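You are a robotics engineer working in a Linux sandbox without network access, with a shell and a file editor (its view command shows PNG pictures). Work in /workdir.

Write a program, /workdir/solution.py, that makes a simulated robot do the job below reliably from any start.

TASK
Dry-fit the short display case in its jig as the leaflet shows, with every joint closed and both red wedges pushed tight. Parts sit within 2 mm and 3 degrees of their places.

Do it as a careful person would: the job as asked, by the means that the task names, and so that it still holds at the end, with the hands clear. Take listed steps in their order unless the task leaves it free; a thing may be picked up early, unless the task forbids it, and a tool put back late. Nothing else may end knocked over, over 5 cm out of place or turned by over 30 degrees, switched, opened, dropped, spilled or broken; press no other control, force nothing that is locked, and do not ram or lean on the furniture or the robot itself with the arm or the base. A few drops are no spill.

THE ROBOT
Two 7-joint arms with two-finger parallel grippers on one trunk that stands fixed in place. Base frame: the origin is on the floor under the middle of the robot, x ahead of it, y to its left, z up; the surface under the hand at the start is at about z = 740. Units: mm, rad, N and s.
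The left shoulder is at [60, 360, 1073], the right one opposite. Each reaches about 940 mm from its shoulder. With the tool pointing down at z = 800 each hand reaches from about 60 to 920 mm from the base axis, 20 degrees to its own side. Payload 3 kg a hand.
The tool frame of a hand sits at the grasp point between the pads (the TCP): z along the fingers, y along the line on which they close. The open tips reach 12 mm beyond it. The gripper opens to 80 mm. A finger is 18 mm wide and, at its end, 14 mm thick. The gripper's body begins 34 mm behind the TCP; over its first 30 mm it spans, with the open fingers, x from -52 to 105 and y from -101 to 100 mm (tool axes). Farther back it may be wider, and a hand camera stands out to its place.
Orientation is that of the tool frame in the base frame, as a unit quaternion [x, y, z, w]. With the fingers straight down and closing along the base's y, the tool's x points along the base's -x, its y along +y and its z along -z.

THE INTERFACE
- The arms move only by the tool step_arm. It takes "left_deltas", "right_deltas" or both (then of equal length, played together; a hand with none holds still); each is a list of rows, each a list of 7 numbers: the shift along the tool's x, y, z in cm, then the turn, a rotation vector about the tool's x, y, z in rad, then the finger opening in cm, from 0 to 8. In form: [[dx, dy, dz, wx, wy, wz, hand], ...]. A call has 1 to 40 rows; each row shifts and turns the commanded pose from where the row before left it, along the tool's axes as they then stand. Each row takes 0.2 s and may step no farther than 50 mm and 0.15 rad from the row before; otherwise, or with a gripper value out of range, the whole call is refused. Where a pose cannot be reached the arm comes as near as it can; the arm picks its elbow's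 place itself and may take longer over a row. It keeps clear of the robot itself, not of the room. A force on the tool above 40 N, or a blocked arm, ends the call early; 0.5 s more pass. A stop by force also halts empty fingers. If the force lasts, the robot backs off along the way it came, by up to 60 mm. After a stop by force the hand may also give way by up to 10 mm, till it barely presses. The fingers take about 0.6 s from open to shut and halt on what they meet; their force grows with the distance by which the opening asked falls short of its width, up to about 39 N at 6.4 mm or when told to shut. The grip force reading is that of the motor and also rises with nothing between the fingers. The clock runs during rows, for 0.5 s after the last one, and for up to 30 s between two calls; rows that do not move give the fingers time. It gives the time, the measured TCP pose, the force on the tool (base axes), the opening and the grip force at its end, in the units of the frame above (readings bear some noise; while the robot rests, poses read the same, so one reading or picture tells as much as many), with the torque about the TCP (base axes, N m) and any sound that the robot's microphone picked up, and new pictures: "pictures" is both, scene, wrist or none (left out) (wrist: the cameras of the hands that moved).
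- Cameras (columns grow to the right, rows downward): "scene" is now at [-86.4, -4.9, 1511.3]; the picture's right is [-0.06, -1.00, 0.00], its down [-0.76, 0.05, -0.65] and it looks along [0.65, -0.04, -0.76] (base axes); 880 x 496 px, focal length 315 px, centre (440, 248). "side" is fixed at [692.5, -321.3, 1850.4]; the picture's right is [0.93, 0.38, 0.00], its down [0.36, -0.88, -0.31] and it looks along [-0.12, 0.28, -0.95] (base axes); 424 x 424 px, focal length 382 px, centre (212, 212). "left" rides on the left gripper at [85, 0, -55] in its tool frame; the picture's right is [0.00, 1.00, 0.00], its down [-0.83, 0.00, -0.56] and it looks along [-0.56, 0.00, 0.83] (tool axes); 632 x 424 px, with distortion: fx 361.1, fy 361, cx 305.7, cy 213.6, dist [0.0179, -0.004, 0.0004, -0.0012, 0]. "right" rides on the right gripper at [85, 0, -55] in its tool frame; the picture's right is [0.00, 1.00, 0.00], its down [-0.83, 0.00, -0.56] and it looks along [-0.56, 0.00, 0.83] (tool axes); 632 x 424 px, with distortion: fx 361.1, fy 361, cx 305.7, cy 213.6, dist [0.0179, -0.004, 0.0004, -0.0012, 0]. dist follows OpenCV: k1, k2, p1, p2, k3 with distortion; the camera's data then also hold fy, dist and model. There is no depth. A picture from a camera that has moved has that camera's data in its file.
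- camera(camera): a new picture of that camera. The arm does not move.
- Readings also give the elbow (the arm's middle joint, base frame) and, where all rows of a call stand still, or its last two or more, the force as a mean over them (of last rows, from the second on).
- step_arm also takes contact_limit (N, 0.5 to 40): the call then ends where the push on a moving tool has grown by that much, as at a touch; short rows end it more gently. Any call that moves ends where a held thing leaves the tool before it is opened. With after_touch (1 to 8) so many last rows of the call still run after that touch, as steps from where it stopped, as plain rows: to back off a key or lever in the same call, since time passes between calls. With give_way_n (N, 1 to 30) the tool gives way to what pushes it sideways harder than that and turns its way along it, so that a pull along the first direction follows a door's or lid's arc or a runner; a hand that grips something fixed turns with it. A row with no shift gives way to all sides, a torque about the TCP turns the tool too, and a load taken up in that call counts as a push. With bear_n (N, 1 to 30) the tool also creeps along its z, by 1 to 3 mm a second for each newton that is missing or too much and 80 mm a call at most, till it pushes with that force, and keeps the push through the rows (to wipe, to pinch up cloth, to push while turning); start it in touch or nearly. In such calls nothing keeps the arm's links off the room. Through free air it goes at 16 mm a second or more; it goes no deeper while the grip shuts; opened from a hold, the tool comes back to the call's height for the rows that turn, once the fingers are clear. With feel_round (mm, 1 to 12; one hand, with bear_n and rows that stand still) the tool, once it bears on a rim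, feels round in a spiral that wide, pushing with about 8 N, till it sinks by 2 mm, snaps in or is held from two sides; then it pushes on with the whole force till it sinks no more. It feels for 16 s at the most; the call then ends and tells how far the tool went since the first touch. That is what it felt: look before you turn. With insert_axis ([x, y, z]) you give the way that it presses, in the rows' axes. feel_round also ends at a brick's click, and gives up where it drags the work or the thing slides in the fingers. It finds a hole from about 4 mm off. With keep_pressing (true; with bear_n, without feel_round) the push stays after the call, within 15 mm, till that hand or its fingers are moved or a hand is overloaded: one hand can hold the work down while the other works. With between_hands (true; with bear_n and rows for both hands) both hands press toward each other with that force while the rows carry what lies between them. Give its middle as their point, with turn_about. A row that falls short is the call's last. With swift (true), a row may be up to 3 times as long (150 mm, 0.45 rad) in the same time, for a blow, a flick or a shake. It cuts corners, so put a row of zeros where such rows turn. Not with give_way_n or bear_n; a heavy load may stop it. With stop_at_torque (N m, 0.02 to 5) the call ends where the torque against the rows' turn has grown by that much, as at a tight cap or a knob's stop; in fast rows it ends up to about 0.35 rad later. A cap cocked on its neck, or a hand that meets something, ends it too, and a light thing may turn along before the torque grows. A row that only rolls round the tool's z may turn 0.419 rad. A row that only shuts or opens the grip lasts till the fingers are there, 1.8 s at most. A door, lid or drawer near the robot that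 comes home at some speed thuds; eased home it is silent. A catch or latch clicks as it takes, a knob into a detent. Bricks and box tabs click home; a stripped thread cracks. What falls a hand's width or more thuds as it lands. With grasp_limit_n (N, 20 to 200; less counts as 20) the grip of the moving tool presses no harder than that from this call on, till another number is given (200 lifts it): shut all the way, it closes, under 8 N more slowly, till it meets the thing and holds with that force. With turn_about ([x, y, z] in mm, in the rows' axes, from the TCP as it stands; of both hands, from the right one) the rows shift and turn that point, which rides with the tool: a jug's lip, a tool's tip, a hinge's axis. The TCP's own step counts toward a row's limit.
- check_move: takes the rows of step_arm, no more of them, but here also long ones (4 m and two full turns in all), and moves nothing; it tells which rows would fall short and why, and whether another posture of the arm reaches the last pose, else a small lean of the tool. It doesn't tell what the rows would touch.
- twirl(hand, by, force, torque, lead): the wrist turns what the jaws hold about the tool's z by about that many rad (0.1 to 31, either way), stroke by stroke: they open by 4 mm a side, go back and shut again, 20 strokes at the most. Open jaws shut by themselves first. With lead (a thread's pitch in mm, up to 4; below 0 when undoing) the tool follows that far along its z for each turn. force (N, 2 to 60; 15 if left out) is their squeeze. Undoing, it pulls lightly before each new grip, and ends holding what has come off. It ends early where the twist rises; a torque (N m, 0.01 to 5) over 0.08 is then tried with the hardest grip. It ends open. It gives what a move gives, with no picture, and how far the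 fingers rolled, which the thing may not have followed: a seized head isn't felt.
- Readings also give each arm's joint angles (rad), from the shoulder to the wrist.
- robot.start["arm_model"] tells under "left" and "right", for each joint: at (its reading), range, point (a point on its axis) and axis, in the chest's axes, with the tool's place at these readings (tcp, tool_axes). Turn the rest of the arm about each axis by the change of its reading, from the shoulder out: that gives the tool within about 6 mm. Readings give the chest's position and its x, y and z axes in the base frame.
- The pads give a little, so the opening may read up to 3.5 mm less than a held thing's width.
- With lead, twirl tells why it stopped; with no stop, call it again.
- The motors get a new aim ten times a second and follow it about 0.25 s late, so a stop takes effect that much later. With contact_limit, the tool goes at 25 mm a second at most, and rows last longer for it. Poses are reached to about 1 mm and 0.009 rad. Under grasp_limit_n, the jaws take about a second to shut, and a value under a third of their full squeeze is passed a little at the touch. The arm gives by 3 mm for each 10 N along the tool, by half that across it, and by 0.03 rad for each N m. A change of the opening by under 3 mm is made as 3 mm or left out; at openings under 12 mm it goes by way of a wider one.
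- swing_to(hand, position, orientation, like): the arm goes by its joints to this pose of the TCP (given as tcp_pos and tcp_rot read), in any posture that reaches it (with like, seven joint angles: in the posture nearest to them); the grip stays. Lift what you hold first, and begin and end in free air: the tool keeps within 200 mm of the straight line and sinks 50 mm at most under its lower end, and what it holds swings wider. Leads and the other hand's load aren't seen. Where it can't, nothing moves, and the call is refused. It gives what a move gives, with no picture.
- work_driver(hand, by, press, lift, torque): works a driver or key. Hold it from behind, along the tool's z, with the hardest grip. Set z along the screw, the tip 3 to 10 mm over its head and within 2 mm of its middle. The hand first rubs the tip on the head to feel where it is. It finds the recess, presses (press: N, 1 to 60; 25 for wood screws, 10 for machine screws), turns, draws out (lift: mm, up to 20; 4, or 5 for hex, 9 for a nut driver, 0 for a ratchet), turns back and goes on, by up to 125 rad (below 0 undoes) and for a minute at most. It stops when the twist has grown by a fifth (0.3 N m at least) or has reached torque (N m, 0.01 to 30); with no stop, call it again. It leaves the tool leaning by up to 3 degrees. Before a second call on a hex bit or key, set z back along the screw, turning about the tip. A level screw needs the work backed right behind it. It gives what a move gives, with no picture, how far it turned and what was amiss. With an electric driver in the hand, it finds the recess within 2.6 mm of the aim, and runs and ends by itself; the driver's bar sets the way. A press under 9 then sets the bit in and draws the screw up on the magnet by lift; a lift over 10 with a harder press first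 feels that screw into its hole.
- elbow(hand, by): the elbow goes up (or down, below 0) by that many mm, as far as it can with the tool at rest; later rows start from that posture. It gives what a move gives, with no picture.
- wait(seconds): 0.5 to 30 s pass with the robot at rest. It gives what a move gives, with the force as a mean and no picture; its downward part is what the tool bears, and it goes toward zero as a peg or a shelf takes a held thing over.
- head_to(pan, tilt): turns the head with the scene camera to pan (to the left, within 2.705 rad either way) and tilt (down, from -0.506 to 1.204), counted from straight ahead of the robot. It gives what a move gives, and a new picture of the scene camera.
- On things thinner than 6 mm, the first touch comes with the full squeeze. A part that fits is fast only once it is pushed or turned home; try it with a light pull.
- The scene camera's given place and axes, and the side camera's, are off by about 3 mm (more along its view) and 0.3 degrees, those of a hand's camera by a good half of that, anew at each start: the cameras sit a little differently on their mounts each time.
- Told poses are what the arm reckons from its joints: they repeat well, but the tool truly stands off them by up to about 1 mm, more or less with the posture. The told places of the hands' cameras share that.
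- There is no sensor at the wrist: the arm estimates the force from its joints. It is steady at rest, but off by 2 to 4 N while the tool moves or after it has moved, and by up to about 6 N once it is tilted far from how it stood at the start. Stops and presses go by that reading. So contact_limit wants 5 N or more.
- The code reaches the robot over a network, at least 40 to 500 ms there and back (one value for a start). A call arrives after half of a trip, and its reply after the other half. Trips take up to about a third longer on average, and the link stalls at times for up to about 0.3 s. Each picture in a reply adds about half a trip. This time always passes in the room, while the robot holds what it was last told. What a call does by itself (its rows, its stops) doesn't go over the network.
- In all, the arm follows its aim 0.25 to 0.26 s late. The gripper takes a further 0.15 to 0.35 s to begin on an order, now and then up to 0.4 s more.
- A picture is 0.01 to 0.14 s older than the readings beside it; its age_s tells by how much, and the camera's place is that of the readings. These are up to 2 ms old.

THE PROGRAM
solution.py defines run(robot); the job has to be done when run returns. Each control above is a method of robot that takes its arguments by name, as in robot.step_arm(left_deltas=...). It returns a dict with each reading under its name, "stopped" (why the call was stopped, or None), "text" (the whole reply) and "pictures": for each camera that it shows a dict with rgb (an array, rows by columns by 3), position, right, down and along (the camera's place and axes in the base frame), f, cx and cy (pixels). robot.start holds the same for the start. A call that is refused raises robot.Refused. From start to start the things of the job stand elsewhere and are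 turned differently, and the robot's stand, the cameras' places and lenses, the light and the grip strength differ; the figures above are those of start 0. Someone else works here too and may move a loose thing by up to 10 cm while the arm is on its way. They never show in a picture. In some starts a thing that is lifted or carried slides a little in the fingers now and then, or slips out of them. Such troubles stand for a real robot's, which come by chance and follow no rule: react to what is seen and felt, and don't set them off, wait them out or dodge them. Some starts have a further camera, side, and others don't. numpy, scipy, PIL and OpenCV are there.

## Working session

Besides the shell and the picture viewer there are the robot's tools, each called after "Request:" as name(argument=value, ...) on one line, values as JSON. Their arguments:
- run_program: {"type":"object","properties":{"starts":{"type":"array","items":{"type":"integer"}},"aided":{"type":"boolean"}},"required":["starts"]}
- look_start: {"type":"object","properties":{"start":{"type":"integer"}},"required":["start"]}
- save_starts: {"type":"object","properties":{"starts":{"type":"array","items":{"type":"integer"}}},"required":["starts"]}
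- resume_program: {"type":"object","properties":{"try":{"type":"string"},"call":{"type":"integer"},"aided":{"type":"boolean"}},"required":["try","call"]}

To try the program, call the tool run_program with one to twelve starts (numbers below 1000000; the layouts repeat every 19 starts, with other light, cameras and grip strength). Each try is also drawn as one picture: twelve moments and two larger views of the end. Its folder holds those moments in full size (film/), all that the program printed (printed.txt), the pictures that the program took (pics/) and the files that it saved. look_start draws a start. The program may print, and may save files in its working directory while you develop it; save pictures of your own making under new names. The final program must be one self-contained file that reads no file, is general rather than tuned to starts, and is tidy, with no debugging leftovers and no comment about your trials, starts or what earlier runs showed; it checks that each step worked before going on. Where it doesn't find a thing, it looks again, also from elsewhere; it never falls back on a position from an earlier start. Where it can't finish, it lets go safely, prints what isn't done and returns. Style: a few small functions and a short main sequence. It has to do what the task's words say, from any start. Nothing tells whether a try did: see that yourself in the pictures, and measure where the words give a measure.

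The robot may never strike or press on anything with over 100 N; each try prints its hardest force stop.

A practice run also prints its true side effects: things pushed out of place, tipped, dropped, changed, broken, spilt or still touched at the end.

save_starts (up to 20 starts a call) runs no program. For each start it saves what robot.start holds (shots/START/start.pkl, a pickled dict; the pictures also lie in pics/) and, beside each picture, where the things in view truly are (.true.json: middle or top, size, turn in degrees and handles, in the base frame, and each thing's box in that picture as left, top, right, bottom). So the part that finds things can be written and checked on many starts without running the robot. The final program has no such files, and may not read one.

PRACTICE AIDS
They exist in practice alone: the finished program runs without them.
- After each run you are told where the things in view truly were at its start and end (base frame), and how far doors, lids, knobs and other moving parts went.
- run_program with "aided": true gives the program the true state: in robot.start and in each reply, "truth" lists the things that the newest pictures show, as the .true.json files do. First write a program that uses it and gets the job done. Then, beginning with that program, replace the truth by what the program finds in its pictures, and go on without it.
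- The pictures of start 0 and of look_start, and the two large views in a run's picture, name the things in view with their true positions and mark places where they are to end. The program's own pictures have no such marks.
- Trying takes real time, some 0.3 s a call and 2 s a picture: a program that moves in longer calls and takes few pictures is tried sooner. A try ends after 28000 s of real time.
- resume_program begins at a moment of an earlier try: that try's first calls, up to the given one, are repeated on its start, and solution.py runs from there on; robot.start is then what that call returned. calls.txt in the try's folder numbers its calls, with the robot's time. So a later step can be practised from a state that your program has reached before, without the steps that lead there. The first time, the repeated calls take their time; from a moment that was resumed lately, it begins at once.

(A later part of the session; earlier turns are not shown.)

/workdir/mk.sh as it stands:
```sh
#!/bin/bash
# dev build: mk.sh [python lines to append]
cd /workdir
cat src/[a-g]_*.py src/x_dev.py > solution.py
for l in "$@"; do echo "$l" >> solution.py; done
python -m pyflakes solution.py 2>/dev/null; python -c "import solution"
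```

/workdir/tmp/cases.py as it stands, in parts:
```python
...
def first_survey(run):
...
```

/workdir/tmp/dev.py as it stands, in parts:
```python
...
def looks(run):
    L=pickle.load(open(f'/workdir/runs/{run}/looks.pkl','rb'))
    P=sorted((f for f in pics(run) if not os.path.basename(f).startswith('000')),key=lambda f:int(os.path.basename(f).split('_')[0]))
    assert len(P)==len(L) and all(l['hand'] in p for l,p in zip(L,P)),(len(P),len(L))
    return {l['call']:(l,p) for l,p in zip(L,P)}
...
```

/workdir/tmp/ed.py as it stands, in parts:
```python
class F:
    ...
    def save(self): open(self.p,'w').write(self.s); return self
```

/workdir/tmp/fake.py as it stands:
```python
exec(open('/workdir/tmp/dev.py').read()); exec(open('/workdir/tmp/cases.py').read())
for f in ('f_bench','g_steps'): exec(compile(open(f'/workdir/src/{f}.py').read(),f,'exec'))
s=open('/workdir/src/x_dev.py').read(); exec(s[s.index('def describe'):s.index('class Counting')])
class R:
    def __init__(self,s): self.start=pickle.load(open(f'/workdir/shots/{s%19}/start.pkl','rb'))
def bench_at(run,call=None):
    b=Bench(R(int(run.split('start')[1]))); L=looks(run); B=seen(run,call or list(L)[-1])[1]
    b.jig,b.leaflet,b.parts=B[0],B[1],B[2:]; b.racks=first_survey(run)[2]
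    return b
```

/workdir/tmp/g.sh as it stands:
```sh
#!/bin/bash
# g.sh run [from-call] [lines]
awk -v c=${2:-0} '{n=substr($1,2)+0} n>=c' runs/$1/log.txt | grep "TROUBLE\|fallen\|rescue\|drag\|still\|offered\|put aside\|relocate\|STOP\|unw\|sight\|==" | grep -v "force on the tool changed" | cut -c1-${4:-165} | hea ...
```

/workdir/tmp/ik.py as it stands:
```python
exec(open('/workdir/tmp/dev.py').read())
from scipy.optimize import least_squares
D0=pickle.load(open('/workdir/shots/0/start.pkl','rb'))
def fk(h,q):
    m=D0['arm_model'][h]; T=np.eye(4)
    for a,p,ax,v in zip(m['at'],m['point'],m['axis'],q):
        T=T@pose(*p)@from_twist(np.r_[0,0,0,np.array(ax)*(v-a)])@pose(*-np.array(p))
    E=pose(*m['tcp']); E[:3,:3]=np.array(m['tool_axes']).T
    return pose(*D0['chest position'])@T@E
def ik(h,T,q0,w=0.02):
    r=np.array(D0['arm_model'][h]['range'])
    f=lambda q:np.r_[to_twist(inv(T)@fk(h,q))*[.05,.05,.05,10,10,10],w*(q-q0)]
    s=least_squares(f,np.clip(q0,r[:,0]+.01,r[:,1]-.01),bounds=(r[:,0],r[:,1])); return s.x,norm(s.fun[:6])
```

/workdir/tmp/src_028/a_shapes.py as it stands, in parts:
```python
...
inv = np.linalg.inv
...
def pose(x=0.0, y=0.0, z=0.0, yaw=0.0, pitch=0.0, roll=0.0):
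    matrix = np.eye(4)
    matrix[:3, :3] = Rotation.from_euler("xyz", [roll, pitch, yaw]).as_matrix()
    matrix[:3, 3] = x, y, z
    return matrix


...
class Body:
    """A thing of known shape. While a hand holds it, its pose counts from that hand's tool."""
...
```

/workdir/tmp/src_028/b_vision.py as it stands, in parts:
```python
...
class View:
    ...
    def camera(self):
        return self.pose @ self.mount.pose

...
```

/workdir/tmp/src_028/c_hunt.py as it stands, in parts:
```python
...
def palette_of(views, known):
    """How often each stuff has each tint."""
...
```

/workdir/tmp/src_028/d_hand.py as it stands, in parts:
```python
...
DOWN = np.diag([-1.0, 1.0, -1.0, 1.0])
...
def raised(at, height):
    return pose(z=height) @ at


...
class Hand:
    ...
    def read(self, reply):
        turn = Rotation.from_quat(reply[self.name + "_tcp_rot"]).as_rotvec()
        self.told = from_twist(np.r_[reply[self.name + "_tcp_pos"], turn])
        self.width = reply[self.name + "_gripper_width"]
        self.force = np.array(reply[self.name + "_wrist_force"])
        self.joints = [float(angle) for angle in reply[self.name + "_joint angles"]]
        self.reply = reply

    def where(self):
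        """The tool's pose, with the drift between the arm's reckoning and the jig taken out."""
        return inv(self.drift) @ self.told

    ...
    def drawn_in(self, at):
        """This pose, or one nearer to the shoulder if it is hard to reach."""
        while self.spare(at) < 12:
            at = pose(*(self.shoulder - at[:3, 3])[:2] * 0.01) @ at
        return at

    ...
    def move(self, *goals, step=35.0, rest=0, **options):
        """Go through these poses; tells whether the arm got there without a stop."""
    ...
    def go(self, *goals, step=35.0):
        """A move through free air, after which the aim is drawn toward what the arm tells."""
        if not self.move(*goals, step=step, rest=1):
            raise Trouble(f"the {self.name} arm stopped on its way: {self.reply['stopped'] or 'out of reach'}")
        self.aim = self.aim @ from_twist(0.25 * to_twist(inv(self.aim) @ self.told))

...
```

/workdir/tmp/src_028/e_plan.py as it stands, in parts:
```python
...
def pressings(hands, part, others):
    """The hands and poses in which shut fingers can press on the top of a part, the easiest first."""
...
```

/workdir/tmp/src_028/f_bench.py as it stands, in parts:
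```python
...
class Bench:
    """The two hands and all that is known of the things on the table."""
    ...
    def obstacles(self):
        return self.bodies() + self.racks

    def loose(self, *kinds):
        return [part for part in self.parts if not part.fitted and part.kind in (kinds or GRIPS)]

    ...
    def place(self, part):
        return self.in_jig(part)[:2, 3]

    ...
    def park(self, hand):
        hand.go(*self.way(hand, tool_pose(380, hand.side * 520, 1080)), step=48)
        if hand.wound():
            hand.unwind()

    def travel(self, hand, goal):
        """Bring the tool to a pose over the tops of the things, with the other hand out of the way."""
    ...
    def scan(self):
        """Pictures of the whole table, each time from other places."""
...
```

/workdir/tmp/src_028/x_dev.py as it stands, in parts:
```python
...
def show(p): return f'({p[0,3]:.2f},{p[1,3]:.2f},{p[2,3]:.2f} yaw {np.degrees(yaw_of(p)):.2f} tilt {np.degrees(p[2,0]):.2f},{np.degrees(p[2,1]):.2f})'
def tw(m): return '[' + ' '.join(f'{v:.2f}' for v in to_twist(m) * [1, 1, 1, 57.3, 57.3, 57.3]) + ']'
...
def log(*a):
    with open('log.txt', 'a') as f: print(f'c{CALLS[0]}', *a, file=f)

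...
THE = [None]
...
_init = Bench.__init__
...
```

```bash
cd /workdir; cat > tmp/t33.py <<'E'
exec(open('/workdir/tmp/ik.py').read())
for h in ('left','right'):
    m=D0['arm_model'][h]
    for k in ('at','range','point','axis'): print(h,k,np.array(m[k]).tolist())
E
python tmp/t33.py; grep -h "unwind\|unwound" runs/02[678]*/log.txt | cut -c1-140 | head -30; grep -c "unwind" runs/02[678]*/log.txt | grep -v ":0"; grep -h STOP runs/02[468]*/log.txt | grep reach | cut -c1-200 | awk '{$1="";print}' | cut -c1-130 | sort | uniq -c | sort -rn | head -20
```

```text
left at [0.23318, 0.22497, 0.07592, 1.738, -0.0185, 1.17897, 0.31416]
left range [[-2.86234, 2.86234], [-1.72788, 1.72788], [-2.86234, 2.86234], [0.10472, 3.03687], [-2.86234, 2.86234], [-0.57596, 3.12414], [-3.64774, 2.07694]]
left point [[60.0, 360.0, 0.0], [60.0, 360.0, 0.0], [128.6, 343.7, 308.0], [205.2, 319.1, 289.7], [573.2, 201.2, 219.4], [573.2, 201.2, 219.4], [656.9, 174.0, 112.4]]
left axis [[0.0, 0.0, -1.0], [0.231, 0.973, 0.0], [-0.2171, 0.0515, -0.9748], [0.3023, 0.9531, -0.0169], [-0.8791, 0.2856, 0.3816], [0.309, 0.9511, 0.0002], [-0.0003, -0.0001, 1.0]]
right at [0.07226, -0.33039, 0.08168, 2.45044, 0.03229, 1.02032, 0.13404]
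right range [[-2.86234, 2.86234], [-1.72788, 1.72788], [-2.86234, 2.86234], [0.10472, 3.03687], [-2.86234, 2.86234], [-0.57596, 3.12414], [-3.64774, 2.07694]]
right point [[60.0, -360.0, 0.0], [60.0, -360.0, 0.0], [-42.3, -367.4, 298.9], [34.8, -355.1, 325.6], [401.7, -303.3, 195.2], [401.7, -303.3, 195.2], [488.9, -291.5, 88.2]]
right axis [[0.0, 0.0, 1.0], [-0.0722, 0.9974, 0.0], [-0.3236, -0.0234, 0.9459], [-0.1489, 0.9885, -0.0265], [0.845, 0.1133, -0.5227], [-0.1322, 0.9912, 0.0011], [0.0004, 0.0012, -1.0]]
c279   unwind left [ 1.87  0.8  -2.44  2.6   0.51  1.25 -0.9 ]
c280   unwound [-0.19 -0.62 -0.25  2.62 -0.16  1.14 -0.32] [ 379.   520.  1080.1] None
c335   unwind right [ 0.9  -1.46 -1.02  2.52 -1.02  1.76  0.38]
c336   unwound [-0.19 -0.6  -0.32  2.63 -0.17  1.1  -0.37] [ 373.7 -540.6 1067.4] None
c368   unwind right [-2.62  0.93  2.31  2.58 -0.65  1.35  0.11]
c369   unwound [-0.47 -0.6   0.01  2.62  0.    1.12 -0.47] [ 380.1 -520.2 1079.3] None
c666   unwind left [ 2.    0.74 -2.54  2.61  0.42  1.21 -0.83]
c667   unwound [-0.31 -0.61 -0.14  2.63 -0.09  1.13 -0.39] [ 379.7  519.3 1080.3] None
c88   unwind right [-2.54  0.99  2.27  2.57 -0.7   1.4   0.15]
c89   unwound [-0.2  -0.62 -0.24  2.62 -0.15  1.13 -0.34] [ 380.7 -519.8 1079.5] None
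c107   unwind right [-2.55  0.98  2.28  2.57 -0.7   1.4   0.15]
c108   unwound [-0.21 -0.62 -0.23  2.62 -0.15  1.14 -0.33] [ 380.3 -520.2 1080.9] None
c121   unwind right [-2.56  0.98  2.28  2.57 -0.7   1.39  0.15]
c122   unwound [-0.21 -0.62 -0.23  2.63 -0.15  1.13 -0.33] [ 379.8 -519.9 1079.8] None
c140   unwind right [-2.54  0.99  2.27  2.57 -0.7   1.4   0.16]
c141   unwound [-0.21 -0.62 -0.23  2.62 -0.14  1.13 -0.34] [ 381.1 -520.4 1080.2] None
c155   unwind right [-2.53  1.    2.26  2.57 -0.72  1.41  0.17]
c156   unwound [-0.2  -0.62 -0.24  2.63 -0.15  1.13 -0.33] [ 380.3 -519.8 1078.8] None
c362   unwind left [ 1.96  0.76 -2.51  2.61  0.45  1.22 -0.86]
c363   unwound [-0.15 -0.63 -0.28  2.63 -0.19  1.13 -0.31] [ 380.   520.9 1079.1] None
c818   unwind right [-2.54  1.    2.27  2.57 -0.72  1.41  0.17]
c819   unwound [-0.21 -0.62 -0.23  2.62 -0.15  1.13 -0.33] [ 379.9 -519.6 1079.7] None
c870   unwind left [ 1.83  0.83 -2.41  2.6   0.54  1.27 -0.94]
c871   unwound [-0.15 -0.63 -0.28  2.62 -0.18  1.13 -0.3 ] [ 379.8  519.5 1080.6] None
c212   unwind left [ 1.86  0.81 -2.43  2.6   0.52  1.26 -0.92]
c213   unwound [ 0.18 -0.72 -0.57  2.61 -0.39  1.2  -0.12] [ 379.7  519.5 1080. ] None
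c288   unwind left [ 1.75  0.88 -2.35  2.59  0.6   1.31 -1.  ]
c289   unwound [ 0.18 -0.72 -0.58  2.61 -0.4   1.2  -0.12] [ 380.   520.6 1079.8] None
c363   unwind left [-2.55  0.99  2.27  2.57 -0.71  1.4   0.16]
c364   unwound [ 0.17 -0.72 -0.57  2.61 -0.39  1.19 -0.13] [ 379.3  520.2 1078.2] None
runs/026_start50/log.txt:1
runs/026_start51/log.txt:1
runs/026_start54/log.txt:2
runs/027_start50/log.txt:5
runs/028_start56/log.txt:3
runs/028_start57/log.txt:4
runs/028_start58/log.txt:1
runs/028_start59/log.txt:2
runs/028_start60/log.txt:4
runs/028_start61/log.txt:2
runs/028_start62/log.txt:7
runs/028_start63/log.txt:2
runs/028_start64/log.txt:3
runs/028_start65/log.txt:1
runs/028_start66/log.txt:9
runs/028_start67/log.txt:2
      2  STOP left hand out of reach, approached as far as the arm can: row 3 (row 3: joint 1, 2 at its end (1 is at the sho [ 0.1 -1.9 0.
      2  STOP left hand out of reach, approached as far as the arm can: row 1 (row 1: the arm would meet the robot's body; s [-0.1 -0.2 -0
      1  STOP right hand out of reach, approached as far as the arm can: row 8 (row 8: joint 1, 2 at its end (1 is at the sh [ 0.6 -0.1 -1
      1  STOP right hand out of reach, approached as far as the arm can: row 24 (row 24: joint 1, 2 at its end (1 is at the [-0.4 -0.8 0.8
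      1  STOP right hand out of reach, approached as far as the arm can: row 24 (row 24: joint 1, 2 at its end (1 is at the [ 0.4 -0.9 -0.
      1  STOP left hand out of reach, approached as far as the arm can: row 3 (row 3: joint 1, 2 at its end (1 is at the sho [ 0.1 -2. 0.4
      1  STOP left hand out of reach, approached as far as the arm can: row 3 (row 3: joint 1, 2 at its end (1 is at the sho [ 0. -1.8 0.5
      1  STOP left hand out of reach, approached as far as the arm can: row 24 (row 24: joint 1, 2 at its end (1 is at the s [-0.1 -1.9 0.
      1  STOP left hand out of reach, approached as far as the arm can: row 1 (row 1: the arm would meet the robot's body; s [-0.1 -0.1 -0
      1  STOP left hand out of reach, approached as far as the arm can: row 1 (row 1: the arm would meet the robot's body; s [ 0.1 -0.2 -0
      1  STOP left hand out of reach, approached as far as the arm can: row 1 (row 1: the arm would meet the robot's body; s [ 0. -0.2 -0.
      1  STOP left hand out of reach, approached as far as the arm can: row 1 (row 1: the arm would meet the robot's body; s [ 0. -0.1 -0.
```

```bash
cd /workdir; cat > solution.py <<'E'
import numpy as np
def run(robot):
    r = robot.start
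    def st(tag, r): print(tag, r["left_tcp_pos"], np.round(r["left_joint angles"], 2), r["left_elbow"], r.get("stopped"))
    st("start", r)
    g = r["left_gripper_width"] / 10
    for name, d in (("up", [0, 0, -5]), ("x+", [5, 0, 0]), ("x-", [-5, 0, 0]), ("y+", [0, 5, 0]), ("y-", [0, -5, 0])):
        try: print(name, robot.check_move(left_deltas=[d + [0, 0, 0, 0]] * 3)["text"][:420])
        except Exception as e: print(name, "EXC", e)
    for _ in range(2):
        try:
            r = robot.elbow(hand="left", by=400); st("elbow", r); print(r["text"][:300])
        except Exception as e: print("EXC", e)
    print("up", robot.check_move(left_deltas=[[0, 0, -5, 0, 0, 0, 0]] * 3)["text"][:420])
E
sed -n '400,408p' runs/028_start65/calls.txt; sed -n '1,3p' runs/028_start65/calls.txt
```

```text
400 1013.0 s step_arm
401 1015.6 s step_arm
402 1015.9 s camera
403 1029.3 s step_arm
404 1031.6 s step_arm
405 1035.6 s step_arm
406 1038.9 s step_arm
407 1040.4 s step_arm
408 1041.3 s step_arm
1 2.7 s step_arm
2 6.5 s step_arm
3 6.7 s camera
```

Request:
resume_program(try="028_start65", call=406)

```text
start 65: the program ran to its end; ended at 1043 s after 8 calls; force stops 0; side effects: none; picture: runs/029_start65/film.png
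truly, at the start (base frame, mm): grooved cherry side middle [644.0, 87.0, 766.0], turned -89.0 degrees; grooved cherry side middle [681.0, 140.0, 766.0], turned 91.0 degrees; cherry end piece middle [518.0, 656.0, 766.0], turned -81.0 degrees; red wedge middle [730.0, -168.0, 752.0], turned -129.0 degrees; cherry end piece middle [473.0, -150.0, 766.0], turned -95.0 degrees; red wedge middle [598.0, -408.0, 752.0], turned -25.0 degrees; walnut back board middle [494.0, 541.0, 759.0], turned -89.0 degrees; walnut back board middle [495.0, 463.0, 759.0], turned -89.0 degrees; walnut back board middle [496.0, 385.0, 759.0], turned -89.0 degrees; walnut back board middle [669.0, 542.0, 759.0], turned -89.0 degrees; walnut back board middle [670.0, 464.0, 759.0], turned -89.0 degrees; walnut back board middle [671.0, 386.0, 759.0], turned -89.0 degrees; short maple divider middle [450.0, -224.0, 769.0], turned -89.0 degrees; short maple divider middle [450.0, -254.0, 769.0], turned -89.0 degrees; short maple divider middle [451.0, -284.0, 769.0], turned -89.0 degrees; short maple divider middle [451.0, -314.0, 769.0], turned -89.0 degrees
truly, at the end (base frame, mm): 
start [381.8, 328.3, 817.1] [ 1.48 -0.78 -1.74  2.82 -1.41  0.78 -0.53] [120.0, 597.9, 1289.0] None
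up left hand would fall short: row 1, 2, 3 (row 1: the arm would meet the robot's body; short by 50.0 mm and 0.0 rad; another posture of the arm reaches the last pose)
x+ left hand would fall short: row 1, 2, 3 (row 1: the arm would meet the robot's body; short by 49.0 mm and 0.0 rad; another posture of the arm reaches the last pose)
x- every row is in reach
y+ every row is in reach
y- left hand would fall short: row 1, 2, 3 (row 1: the arm would meet the robot's body; short by 50.0 mm and 0.0 rad; no clear posture reaches the last pose from here; it does with the tool turned by [0.0, 0.262, 0.0] rad about the base axes)
elbow [382.0, 328.3, 817.1] [ 1.48 -0.78 -1.74  2.82 -1.41  0.78 -0.53] [120.0, 597.9, 1289.0] None
t: 1041.3
left_tcp_pos: [382.0, 328.3, 817.1]
left_tcp_rot: [0.702, 0.712, 0.002, 0.001]
left_wrist_force: [0.5, -0.2, -0.2]
left_moment: [-0.08, -0.05, -0.03]
left_gripper_width: 0.0
left_gripper_force: 17.8
left_joint angles: [1.482, -0.777, -1.738, 2.819, -1.412, 0.777, -0.532]
left_elbow: [120.0
elbow [382.0, 328.3, 817.1] [ 1.48 -0.78 -1.74  2.82 -1.41  0.78 -0.53] [120.0, 597.9, 1289.0] None
t: 1042.3
left_tcp_pos: [382.0, 328.3, 817.1]
left_tcp_rot: [0.702, 0.712, 0.002, 0.001]
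left_wrist_force: [0.3, -0.1, -0.1]
left_moment: [-0.07, -0.07, -0.04]
left_gripper_width: 0.0
left_gripper_force: 17.8
left_joint angles: [1.482, -0.777, -1.738, 2.819, -1.412, 0.777, -0.532]
left_elbow: [120.0
up left hand would fall short: row 1, 2, 3 (row 1: the arm would meet the robot's body; short by 50.0 mm and 0.0 rad; another posture of the arm reaches the last pose)
```

```bash
cd /workdir; cat > solution.py <<'E'
import numpy as np
def run(robot):
    r = robot.start
    def st(tag, r): print(tag, r["t"], r["left_tcp_pos"], np.round(r["left_joint angles"], 2), r["left_elbow"], r["left_gripper_width"], r.get("stopped"))
    st("start", r)
    try:
        r = robot.swing_to(hand="left", position=[380, 520, 1080], orientation=[0, 1, 0, 0], like=[0.234, 0.225, 0.077, 1.738, -0.019, 1.18, 0.314]); st("swung", r)
        print(r["text"][-300:])
    except Exception as e: print("EXC", e); return
    g = r["left_gripper_width"] / 10 * 0
    r = robot.step_arm(left_deltas=[[-2.0, -1.6, 2.15, 0, 0, 0, g]] * 10); st("out", r)
    for k in range(14):
        r = robot.step_arm(left_deltas=[[2.0, 0, 0, 0, 0, 0, g]]); st("in", r)
        if "reach" in r["text"]: print([l for l in r["text"].split("\n") if "reach" in l]); break
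E
```

```text
(no output)
```

Request:
resume_program(try="028_start65", call=406)

```text
start 65: the program ran to its end; ended at 1061 s after 16 calls; force stops 0; side effects: none; picture: runs/030_start65/film.png
truly, at the start (base frame, mm): grooved cherry side middle [644.0, 87.0, 766.0], turned -89.0 degrees; grooved cherry side middle [681.0, 140.0, 766.0], turned 91.0 degrees; cherry end piece middle [518.0, 656.0, 766.0], turned -81.0 degrees; red wedge middle [730.0, -168.0, 752.0], turned -129.0 degrees; cherry end piece middle [473.0, -150.0, 766.0], turned -95.0 degrees; red wedge middle [598.0, -408.0, 752.0], turned -25.0 degrees; walnut back board middle [494.0, 541.0, 759.0], turned -89.0 degrees; walnut back board middle [495.0, 463.0, 759.0], turned -89.0 degrees; walnut back board middle [496.0, 385.0, 759.0], turned -89.0 degrees; walnut back board middle [669.0, 542.0, 759.0], turned -89.0 degrees; walnut back board middle [670.0, 464.0, 759.0], turned -89.0 degrees; walnut back board middle [671.0, 386.0, 759.0], turned -89.0 degrees; short maple divider middle [450.0, -224.0, 769.0], turned -89.0 degrees; short maple divider middle [450.0, -254.0, 769.0], turned -89.0 degrees; short maple divider middle [451.0, -284.0, 769.0], turned -89.0 degrees; short maple divider middle [451.0, -314.0, 769.0], turned -89.0 degrees
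truly, at the end (base frame, mm): 
start 1038.9 [381.8, 328.3, 817.1] [ 1.48 -0.78 -1.74  2.82 -1.41  0.78 -0.53] [120.0, 597.9, 1289.0] 0.0 None
swung 1043.2 [380.1, 519.9, 1080.0] [-0.6  -0.61  0.13  2.63  0.08  1.12 -0.53] [-27.9, 286.1, 1379.1] 0.0 None
5]
right_gripper_width: 80.0
right_gripper_force: 0.0
right_joint angles: [-0.649, -0.616, 0.173, 2.628, 0.108, 1.122, -0.557]
right_elbow: [-24.1, -278.0, 1378.0]
chest position: [0.0, 0.1, 1073.0]
chest axes: [[1.0, 0.0, 0.0], [0.0, 1.0, 0.0001], [0.0, -0.0001, 1.0]]
head pan, tilt: [0.178, 0.908]
out 1046.0 [580.5, 359.6, 864.6] [-0.39  0.29  0.38  2.32 -0.2   0.56  0.15] [222.2, 393.9, 1354.0] 0.0 None
in 1047.0 [560.2, 360.7, 865.0] [-0.41  0.24  0.39  2.4  -0.18  0.53  0.13] [209.0, 390.1, 1362.0] 0.0 None
in 1047.9 [539.4, 360.1, 865.0] [-0.42  0.19  0.4   2.47 -0.16  0.5   0.11] [195.0, 385.1, 1369.0] 0.0 None
in 1048.9 [520.0, 360.2, 864.4] [-0.43  0.14  0.41  2.53 -0.13  0.48  0.09] [183.1, 380.0, 1375.4] 0.0 None
in 1049.8 [499.4, 360.4, 864.7] [-0.43  0.09  0.42  2.6  -0.09  0.46  0.07] [169.0, 372.9, 1381.2] 0.0 None
in 1050.8 [480.0, 360.0, 864.8] [-0.44  0.04  0.43  2.67 -0.05  0.44  0.04] [155.1, 367.1, 1385.1] 0.0 None
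in 1051.8 [460.0, 360.1, 864.6] [-0.43 -0.    0.43  2.73  0.    0.42  0.  ] [140.9, 359.1, 1388.8] 0.0 None
in 1052.8 [439.9, 360.2, 864.8] [-0.42 -0.06  0.43  2.79  0.06  0.4  -0.04] [125.9, 351.0, 1393.1] 0.0 None
in 1053.7 [420.0, 360.4, 864.9] [-0.4  -0.11  0.42  2.85  0.12  0.39 -0.08] [109.1, 344.0, 1394.9] 0.0 None
in 1054.7 [400.4, 359.6, 864.8] [-0.37 -0.16  0.42  2.91  0.17  0.39 -0.12] [93.1, 337.0, 1397.1] 0.0 None
in 1055.9 [380.1, 360.0, 864.7] [-0.37 -0.22  0.45  2.97  0.26  0.38 -0.17] [74.9, 327.2, 1398.2] 0.0 None
in 1056.8 [360.8, 359.8, 865.5] [-0.33 -0.29  0.43  3.03  0.31  0.39 -0.2 ] [55.0, 322.1, 1397.0] 0.0 None
in 1058.2 [339.7, 360.6, 864.9] [-0.79 -0.53  1.1   3.03  0.95  0.59 -0.61] [22.9, 217.1, 1364.1] 0.0 None
in 1059.7 [320.6, 359.9, 864.8] [-0.98 -1.35  1.52  3.03  1.49  1.36 -0.86] [-43.8, 59.1, 1144.9] 0.0 None
in 1060.7 [319.6, 359.6, 865.0] [-0.98 -1.56  1.57  3.03  1.57  1.56 -0.87] [-47.9, 51.8, 1077.1] 0.0 None
['left hand out of reach, approached as far as the arm can: row 1 (row 1: joint 4 at its end (1 is at the shoulder); short by 19.0 mm and 0.0 rad)']
```

```bash
cd /workdir; for s in 59 64; do echo "--- $s"; grep -n "dropped on purpose" runs/028_start$s/log.txt | tail -1 | cut -c1-60; c=$(grep "dropped on purpose" runs/028_start$s/log.txt | tail -1 | cut -d' ' -f1 | tr -d c); tmp/g.sh 028_start$s $c 22 190; done
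```

```text
--- 59
60:c180 TROUBLE dropped on purpose [('board', '(621.59,130.4
c180 TROUBLE dropped on purpose [('board', '(621.59,130.44,816.85 yaw -0.23 tilt 0.00,0.00)', 52.1)]
c207   still there? board False (621.59,130.44,816.85 yaw -0.23 tilt 0.00,0.00) 0.42 11.3
c219   unwind left [ 2.    0.74 -2.54  2.61  0.42  1.21 -0.83]
c220   unwound [-0.18 -0.63 -0.26  2.62 -0.17  1.14 -0.31] [ 379.2  519.1 1080. ] None
c222   fallen board (620.00,129.19,758.25 yaw 179.68 tilt 0.07,-0.58) 0.9
c226 == 2 the boards t = 581.9
c226 == 3 the boards t = 581.9
c228 sight board left 26 (f0 x-64 z14 p0 t-0 o58 yaw -0) (620.15,129.08,758.40 yaw 179.67 tilt -0.02,-0.58) 0.92 moved [-0.15 0.11 0.16 0.00 0.09 -0.01]
c249 == 4 the boards t = 623.6
c251 sight board left 30 (f0 x-64 z14 p0 t0 o58 yaw -2) (582.02,473.26,755.78 yaw -2.05 tilt -0.05,0.02) 0.99 moved [0.47 0.25 -0.28 -0.01 0.04 -0.08]
c272 == 5 the boards t = 669.1
c274 sight board left 30 (f0 x-64 z14 p0 t0 o58 yaw -2) (756.83,467.23,755.79 yaw -2.08 tilt -0.03,0.03) 0.99 moved [0.53 0.44 -0.22 0.01 0.02 0.00]
c295 == 6 the boards t = 715.4
c297 sight board left 31 (f0 x-64 z14 p0 t0 o58 yaw -2) (584.75,551.24,755.57 yaw -2.09 tilt -0.06,-0.03) 0.99 moved [0.30 0.10 -0.32 -0.00 0.06 -0.06]
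c318 == 7 the boards t = 763.2
c320 sight board left 32 (f0 x-64 z14 p0 t0 o58 yaw -2) (759.35,545.19,755.75 yaw -2.08 tilt -0.02,-0.03) 0.98 moved [0.23 0.25 -0.26 0.00 0.02 -0.05]
c341 == 8 the right end t = 812.5
c344 sight end right 1 (f0 x0 z43 p0 t0 o26 yaw 3) (644.51,-189.29,740.62 yaw -177.47 tilt 0.05,0.04) 0.85 moved [-0.01 0.33 0.26 0.01 -0.00 -0.03]
c373 == 9 the near side t = 875.9
c376 sight side left 74 (f0 x36 z50 p0 t-17 o31 yaw -88) (839.86,47.70,740.10 yaw 92.11 tilt 0.03,0.03) 0.99 moved [0.33 0.47 0.22 0.32 -0.08 -0.11]
c382   STOP stopped in row 4 (left hand): the held thing left the tool; the commanded pose is now the measured one [ 1.5 -0.3  0.9] [772.9  85.  866.1]
c382 TROUBLE a part slipped out of the left hand [('side', '(789.28,49.09,818.44 yaw 92.27 tilt -0.47,-17.15)', 0.0)]
--- 64
148:c329 TROUBLE dropped on purpose [('end', '(546.80,-23.87
c329 TROUBLE dropped on purpose [('end', '(546.80,-23.87,816.87 yaw -112.33 tilt -0.29,-0.32)', 20.9)]
c361   still there? side False (689.76,67.64,741.52 yaw 93.07 tilt -0.00,-0.22) 0.3 10.7
c361   still there? wedge False (633.12,-169.55,740.49 yaw 28.39 tilt -0.00,0.02) 0.98 2.9
c361   still there? end False (546.80,-23.87,816.87 yaw -112.33 tilt -0.29,-0.32) 0.18 8.2
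c369   fallen side (688.18,68.79,747.79 yaw 90.00 tilt -0.14,49.76) 0.83
c370   unwind left [ 1.97  0.75 -2.52  2.61  0.44  1.22 -0.85]
c371   unwound [-0.14 -0.63 -0.29  2.62 -0.19  1.14 -0.3 ] [ 379.8  519.1 1080.6] None
c379   fallen end (650.71,-19.23,747.38 yaw 91.53 tilt -0.13,50.47) 0.88
c383 == 7 the boards t = 990.2
c383 == 8 the right end t = 990.2
c383 drag side right (688.18,68.79,747.79 yaw 90.00 tilt -0.14,49.76) [  8.06 -13.82   0.  ] (696.04,132.91,778.35 yaw -179.75 tilt -41.84,0.14)
c386   dragged [  7.56 -12.91  -1.35] [-3.   3.1  3.7]
c396   still there? side False (695.74,55.89,747.79 yaw 90.00 tilt -0.14,49.76) 0.75 9.5
c402   fallen side (692.55,62.79,748.48 yaw 90.06 tilt -0.05,52.51) 0.96
c402 drag end left (650.71,-19.23,747.38 yaw 91.53 tilt -0.13,50.47) [-31.98  -0.99   0.  ] (666.14,-18.67,781.38 yaw -178.23 tilt -11.00,0.13)
c406   dragged [-32.04  -0.63  -3.58] [ 0.4 -3.  -0.2]
c415   unwind right [-2.52  1.02  2.26  2.57 -0.73  1.42  0.18]
c416   unwound [-0.19 -0.62 -0.25  2.62 -0.16  1.13 -0.32] [ 380.  -519.9 1080.1] None
c422   still there? end False (618.67,-19.85,747.38 yaw 91.53 tilt -0.13,50.47) 0.32 16.3
c431   fallen end (647.71,-19.36,747.83 yaw 89.79 tilt -0.15,53.34) 0.95
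c431 drag side right (692.55,62.79,748.48 yaw 90.06 tilt -0.05,52.51) [13.83  8.04  0.  ] (703.73,126.85,778.09 yaw -179.82 tilt -37.41,0.05)
c434   dragged [13.17  7.75 -3.39] [-1.3 -0.8  0.7]
```

```bash
cd /workdir; python - <<'E'
from PIL import Image
import glob
ims=[]
for s in (59,64):
    f=sorted(glob.glob(f'runs/028_start{s}/film/*'))
    print([x.split('/')[-1] for x in f][-4:])
    im=Image.open(f'runs/028_start{s}/film.png'); print(im.size); ims.append(im)
w,h=ims[0].size
out=Image.new('RGB',(w,2*(h//2)))
for i,im in enumerate(ims): out.paste(im.crop((0,h-h//2,w,h)),(0,i*(h//2)))
out.save('tmp/a.png')
E
```

```text
['08_2735s.png', '09_3795s.png', '10_4218s.png', '11_4722s.png']
(1280, 1000)
['08_1124s.png', '09_1334s.png', '10_1696s.png', '11_1929s.png']
(1280, 1000)
```

View /workdir/tmp/a.png

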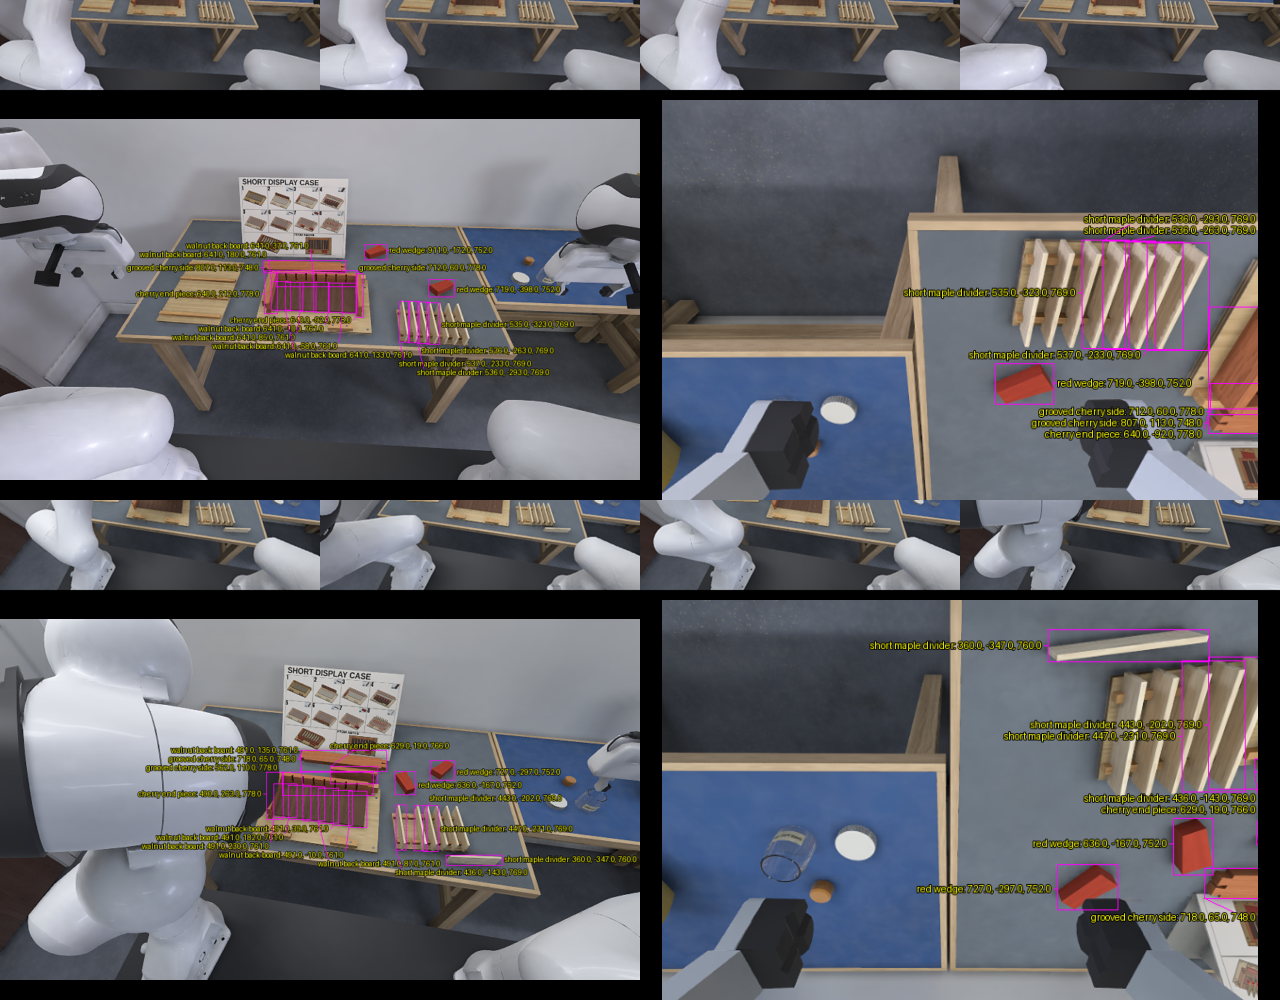

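```bash
cd /workdir; tmp/g.sh 028_start59 382 26 175; echo; grep -n "drag " runs/028_start63/log.txt | cut -c1-150 | head -8
```

```text
c382   STOP stopped in row 4 (left hand): the held thing left the tool; the commanded pose is now the measured one [ 1.5 -0.3  0.9] [772.9  85.  866.1]
c382 TROUBLE a part slipped out of the left hand [('side', '(789.28,49.09,818.44 yaw 92.27 tilt -0.47,-17.15)', 0.0)]
c408   still there? side False (789.28,49.09,818.44 yaw 92.27 tilt -0.47,-17.15) 0.23 2.1
c421   fallen side (819.23,72.54,748.51 yaw 100.15 tilt 0.05,57.29) 1.0
c425 == 8 the right end t = 1043.7
c429 == 9 the near side t = 1049.0
c429 drag side right (819.23,72.54,748.51 yaw 100.15 tilt 0.05,57.29) [-28.37  14.8    0.  ] (842.78,-38.58,772.25 yaw -177.55 tilt -32.66,-0.05)
c433   dragged [-28.58  14.18  -3.55] [-1.2 -0.1  0.6]
c446   unwind left [ 1.87  0.81 -2.44  2.6   0.51  1.25 -0.91]
c447   unwound [-0.18 -0.63 -0.26  2.62 -0.17  1.14 -0.32] [ 379.7  519.4 1080. ] None
c449   still there? side False (790.65,86.72,748.51 yaw 100.15 tilt 0.05,57.29) 0.06 12.0
c462   fallen side (815.95,75.89,748.41 yaw -100.07 tilt 0.03,57.30) 0.95
c462 drag side left (815.95,75.89,748.41 yaw -100.07 tilt 0.03,57.30) [-16.61  27.35   0.  ] (834.94,76.31,772.09 yaw -178.72 tilt -32.24,-0.03)
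c466   dragged [-15.94  26.59  -1.19] [ 1.1 -1.7  5.1]
c479   still there? side False (800.01,102.49,748.41 yaw -100.07 tilt 0.03,57.30) 0.13 16.5
c492   fallen side (811.57,82.00,748.30 yaw 99.33 tilt 0.04,57.30) 0.95
c492 drag side left (811.57,82.00,748.30 yaw 99.33 tilt 0.04,57.30) [-16.55  27.39   0.  ] (830.40,82.37,772.10 yaw -178.85 tilt -32.56,-0.04)
c496   dragged [-16.3   26.93  -1.  ] [ 0.2 -1.7  5.5]
c509   still there? side False (795.27,108.94,748.30 yaw 99.33 tilt 0.04,57.30) 0.13 17.3
c522   fallen side (808.51,86.93,748.61 yaw 92.56 tilt 0.01,57.30) 0.93
c522 drag side left (808.51,86.93,748.61 yaw 92.56 tilt 0.01,57.30) [-16.49  27.42   0.  ] (828.47,23.27,772.40 yaw -178.98 tilt -32.58,-0.01)
c526   dragged [-16.67  26.63  -1.4 ] [ 0.  -2.   4.3]
c539   still there? side False (791.84,113.56,748.61 yaw 92.56 tilt 0.01,57.30) 0.12 19.0
c552   fallen side (806.25,91.48,748.43 yaw 89.86 tilt -0.00,57.30) 0.94
c552 drag side left (806.25,91.48,748.43 yaw 89.86 tilt -0.00,57.30) [-13.95   7.84   0.  ] (825.83,27.70,772.22 yaw -179.36 tilt -32.52,0.00)
c556   dragged [-13.73   7.6   -1.22] [ 2.6 -0.5  4.3]

21:c133 drag side left (714.02,38.59,744.22 yaw -85.51 tilt 0.04,31.10) [  1.24 -15.95   0.  ] (687.82,-75.76,798.47 yaw -85.51 tilt 0.04,31.10)
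28:c162 drag side left (723.16,37.34,746.14 yaw -85.53 tilt -0.01,42.20) [34.46 72.2   0.  ] (714.88,36.68,785.96 yaw 4.48 tilt -8.15,0.01)
35:c188 drag side left (730.85,39.75,747.55 yaw -82.40 tilt 0.01,50.09) [31.72  4.22  0.  ] (716.01,37.78,781.76 yaw 7.59 tilt -11.77,-0.01)
42:c213 drag side left (743.98,40.57,748.26 yaw -83.67 tilt -0.01,57.29) [22.01 51.5   0.  ] (718.41,37.49,769.06 yaw 6.86 tilt -0.66,0.01)
49:c233 drag side left (759.81,76.97,748.26 yaw 98.38 tilt -0.02,57.28) [-4.11 31.73  0.  ] (733.56,73.56,768.14 yaw -37.61 tilt 0.94,0.97)
52:c249 drag side left (757.05,106.41,748.26 yaw 98.38 tilt -0.02,57.28) [  2.06 -15.87   0.  ] (730.80,103.00,768.14 yaw -37.61 tilt 0.94,0.97)
55:c261 drag side left (758.28,92.92,748.16 yaw 97.17 tilt 0.00,57.28) [-2.   15.87  0.  ] (731.95,89.60,767.97 yaw -37.80 tilt 1.07,1.07)
57:c277 drag side left (757.22,106.02,748.16 yaw 97.17 tilt 0.00,57.28) [  2.   -15.87   0.  ] (730.90,102.70,767.97 yaw -37.80 tilt 1.07,1.07)
```

```bash
cd /workdir; cat tmp/cases.py | head -40; sed -n '425,431p' runs/028_start59/calls.txt; cat > tmp/literal.py <<'E'
# literal.py run call  -> python text that rebuilds the bench as it was known at the last look before that call
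exec(open('/workdir/tmp/fake.py').read())
run_,call=sys.argv[1],int(sys.argv[2]); L=looks(run_); calls=[c for c in L if c<=call]
l=L[calls[-1]][0]; r=lambda m:np.round(m,6).tolist()
M={h:[L[c][0] for c in calls if L[c][0]['hand']==h][-1]['mount'] for h in('left','right')}
print('BODIES =',[(k,r(p),f,h) for k,p,f,h in l['bodies']])
print('MOUNTS =',{h:(r(m[0]),r(m[1]),r(m[2])) for h,m in M.items()})
print('RACKS =',[(b.kind,r(b.pose)) for b in first_survey(run_)[2]])
print(open('/workdir/src/x_resume.py').read())
E
cat > src/x_resume.py <<'E'
def fix(m):
    m = np.array(m); m[:3, :3] = Rotation.from_matrix(m[:3, :3]).as_matrix(); return m
def init(self, robot):
    for n in ("left", "right"): robot.start.setdefault("pictures", {})[n] = robot.camera(camera=n)["pictures"][n]
    if "arm_model" not in robot.start: robot.start["arm_model"] = {n: {"point": [[60, 360 * s, 0]]} for n, s in (("left", 1), ("right", -1))}
    _init(self, robot); THE[0] = self
    B = []
    for kind, at, fitted, hand in BODIES:
        B.append(Body(kind, fix(at))); B[-1].fitted = fitted
        if hand: B[-1].pose = self.hands[hand == "right"].told @ B[-1].pose
    self.jig, self.leaflet, self.parts = B[0], B[1], B[2:]
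    self.racks = [Body(k, fix(p)) for k, p in RACKS]
    for hand in self.hands:
        hand.mount.pose, hand.mount.grey = fix(MOUNTS[hand.name][1]), np.float32(MOUNTS[hand.name][2])
        hand.posture = [0.2, 0.2, 0.08, 1.74, 0.0, 1.18, 0.3]
    for w in self.fitted("wedge"): w.tight = self.place(w)[1]
    self.done = len(self.fitted())
    if PALETTE: self.palette = palette_of(self.scan(), self.obstacles())
Bench.__init__ = init
PALETTE = True
E
cat > tmp/x1.py <<'E'
PALETTE = False
def where_side(robot, hand):
    r = robot.camera(camera="scene")
    return [(t["centre"], t["yaw"]) for t in r["truth"] if "side" in t["name"] and t["centre"][2] < 760] if isinstance(r["truth"], list) else r["truth"]
def _run(robot):
    bench = Bench(robot); part = bench.loose("side")[0]; log(show(part.pose), where_side(robot, None))
    others = [b for b in bench.obstacles() if b is not part]
    P = pressings(bench.hands, part, others)
    hand, at = next((h, a) for h, a in P if h.name == "left")
    for force, shift in ((14, [-10, 25, 0]), (25, [10, -25, 0]), (8, [-10, 25, 0])):
        hand.opening = 0.0
        bench.travel(hand, hand.drawn_in(raised(at, 70)))
        hand.go(raised(at, 2), step=10)
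        hand.move(rest=15, bear_n=force); log("pressed", (hand.where() - at)[:3, 3], hand.force)
        hand.move(pose(*shift) @ hand.aim, step=2, bear_n=force); log("dragged", force, show(at @ DOWN), (hand.where() - at)[:3, 3], hand.force)
        log(hand.reply["text"].split("\n")[-1][:200])
        hand.aim = hand.told.copy()
        hand.go(hand.drawn_in(raised(hand.where(), 60)), step=10)
        log("off", tw(inv(hand.aim) @ hand.told))
        bench.park(hand)
        log("now", where_side(robot, hand))
E
./mk.sh; python tmp/literal.py 028_start59 428 >> solution.py; cat tmp/x1.py >> solution.py; python -c "import solution"
```

```text
import re
def first_survey(run):
    L=looks(run); T=open(f'runs/{run}/log.txt').read()
    c=list(L)[17]; later=[q for q in L if q>c]
    s=int(re.search(r'^c(\d+) sight',T,re.M)[1]); B=seen(run,s)[1]
    racks=[rack_under([b for b in B if b.kind==k]) for k in REVERSIBLE]
    mounts={}
    for q in later:
        mounts.setdefault(L[q][0]['hand'],L[q][0]['mount'])
    V=[]
    for q in [q for q in L if q<=c]:
        v=seen(run,q)[0]
        if L[q][0]['hand'] in mounts and mounts[L[q][0]['hand']][2] is not None: v.mount.pose,v.mount.grey=mounts[L[q][0]['hand']][1:]; V.append(v)
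    return V,B,racks
def seeks(run):
    T=open(f'runs/{run}/log.txt').read(); L=looks(run)
    for c0,kind,x,y,c1,old in re.findall(r"^c(\d+) +seek (\w+) \[ *([-\d.]+) +([-\d.]+) *\].*?^c(\d+) +fallen \w+ (.*?)$",T,re.M|re.S):
        c0,c1=int(c0),int(c1)
        yield c0,c1,kind,np.array([float(x),float(y)]),old,[q for q in L if q<=c0][-12:],[q for q in L if c0<q<=c1]
def show_evidence(study,e):
    im=cv2.pyrDown(study.view.image).clip(0,255).astype('uint8')
    a=np.dstack([e[...,0].clip(0)*255,np.hypot(e[...,1],e[...,2]).clip(0,1)*255,(-e[...,0]).clip(0)*160]).astype('uint8')
    return np.hstack([im[::-1,::-1],a[::-1,::-1]])
425 1044.0 s camera
426 1045.9 s step_arm
427 1046.2 s camera
428 1049.0 s step_arm
429 1049.2 s camera
430 1061.9 s step_arm
431 1070.7 s step_arm
```

Request:
resume_program(try="028_start59", call=429, aided=true)

```text
start 59: the program ran to its end; ended at 1134 s after 25 calls; force stops 1, the hardest at 40 N; side effects: none; picture: runs/031_start59/film.png
truly, at the start (base frame, mm): grooved cherry side middle [792.0, 79.0, 766.0], turned -89.0 degrees; grooved cherry side middle [841.0, 48.0, 766.0], turned 92.0 degrees; cherry end piece middle [703.0, 310.0, 766.0], turned 74.0 degrees; red wedge middle [911.0, -172.0, 752.0], turned -53.0 degrees; cherry end piece middle [645.0, -189.0, 766.0], turned -87.0 degrees; red wedge middle [719.0, -398.0, 752.0], turned 123.0 degrees; walnut back board middle [585.0, 552.0, 759.0], turned -92.0 degrees; walnut back board middle [582.0, 474.0, 759.0], turned -92.0 degrees; walnut back board middle [579.0, 396.0, 759.0], turned -92.0 degrees; walnut back board middle [760.0, 546.0, 759.0], turned -92.0 degrees; walnut back board middle [757.0, 468.0, 759.0], turned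 -92.0 degrees; walnut back board middle [754.0, 390.0, 759.0], turned -92.0 degrees; short maple divider middle [537.0, -233.0, 769.0], turned -91.0 degrees; short maple divider middle [536.0, -263.0, 769.0], turned -91.0 degrees; short maple divider middle [536.0, -293.0, 769.0], turned -91.0 degrees; short maple divider middle [535.0, -323.0, 769.0], turned -91.0 degrees
truly, at the end (base frame, mm): grooved cherry side middle [712.0, 60.0, 778.0], turned -90.0 degrees; grooved cherry side middle [847.0, 89.0, 748.0], turned 92.0 degrees; cherry end piece middle [640.0, 212.0, 778.0], turned 90.0 degrees; red wedge middle [911.0, -172.0, 752.0], turned -53.0 degrees; cherry end piece middle [640.0, -92.0, 778.0], turned -90.0 degrees; red wedge middle [719.0, -398.0, 752.0], turned 123.0 degrees; walnut back board middle [641.0, -10.0, 761.0], turned -90.0 degrees; walnut back board middle [641.0, 85.0, 761.0], turned -90.0 degrees; walnut back board middle [641.0, 180.0, 761.0], turned -90.0 degrees; walnut back board middle [641.0, -58.0, 761.0], turned -90.0 degrees; walnut back board middle [641.0, 37.0, 761.0], turned -90.0 degrees; walnut back board middle [641.0, 133.0, 761.0], turned -90.0 degrees; short maple divider middle [537.0, -233.0, 769.0], turned -91.0 degrees; short maple divider middle [536.0, -263.0, 769.0], turned -91.0 degrees; short maple divider middle [536.0, -293.0, 769.0], turned -91.0 degrees; short maple divider middle [535.0, -323.0, 769.0], turned -91.0 degrees
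```

```bash
cd /workdir; cat runs/031_start59/log.txt | cut -c1-260
```

```text
c3 (819.23,72.54,748.51 yaw 100.16 tilt 0.05,57.29) [([846.0, 74.0, 748.0], 93.0)]
c7 pressed [ 6.6  -1.82 -1.45] [-6.7  2.9 13.6]
c8 dragged 14 (838.00,73.32,772.35 yaw -177.55 tilt -32.66,-0.05) [ 1.9  19.78 -1.45] [ 2.2 -6.1 18.1]
c8 head pan, tilt: [0.056, 0.813]
c9 off [-6.31 -3.39 6.91 0.28 -0.62 0.00]
c11 now [([845.0, 84.0, 748.0], 92.0)]
c14 pressed [ 9.1  -0.52 -1.45] [-10.7   1.7  22.4]
c15   STOP stopped in row 4 (left hand): the force on the tool passed its limit at 40 N (the readings are from after the  [-2.5  0.7  1.5] [850.9  71.1 771. ]
c15 dragged 25 (838.00,73.32,772.35 yaw -177.55 tilt -32.66,-0.05) [12.9  -2.22 -1.35] [-2.5  0.7  1.5]
c15 stopped in row 4 (left hand): the force on the tool passed its limit at 40 N (the readings are from after the stop); the commanded pose is now the measured one
c16 off [-0.52 -0.23 0.19 -0.00 -0.00 0.00]
c18 now [([848.0, 83.0, 748.0], 92.0)]
c21 pressed [ 5.6  -0.22 -1.45] [-2.6  1.7  6.6]
c22 dragged 8 (838.00,73.32,772.35 yaw -177.55 tilt -32.66,-0.05) [-1.3  21.98 -1.55] [ 1.7 -4.  11.3]
c22 stops so far: 1, the hardest at 40 N
c23 off [-4.01 -2.40 4.15 0.28 -0.45 0.27]
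c25 now [([847.0, 89.0, 748.0], 92.0)]
```

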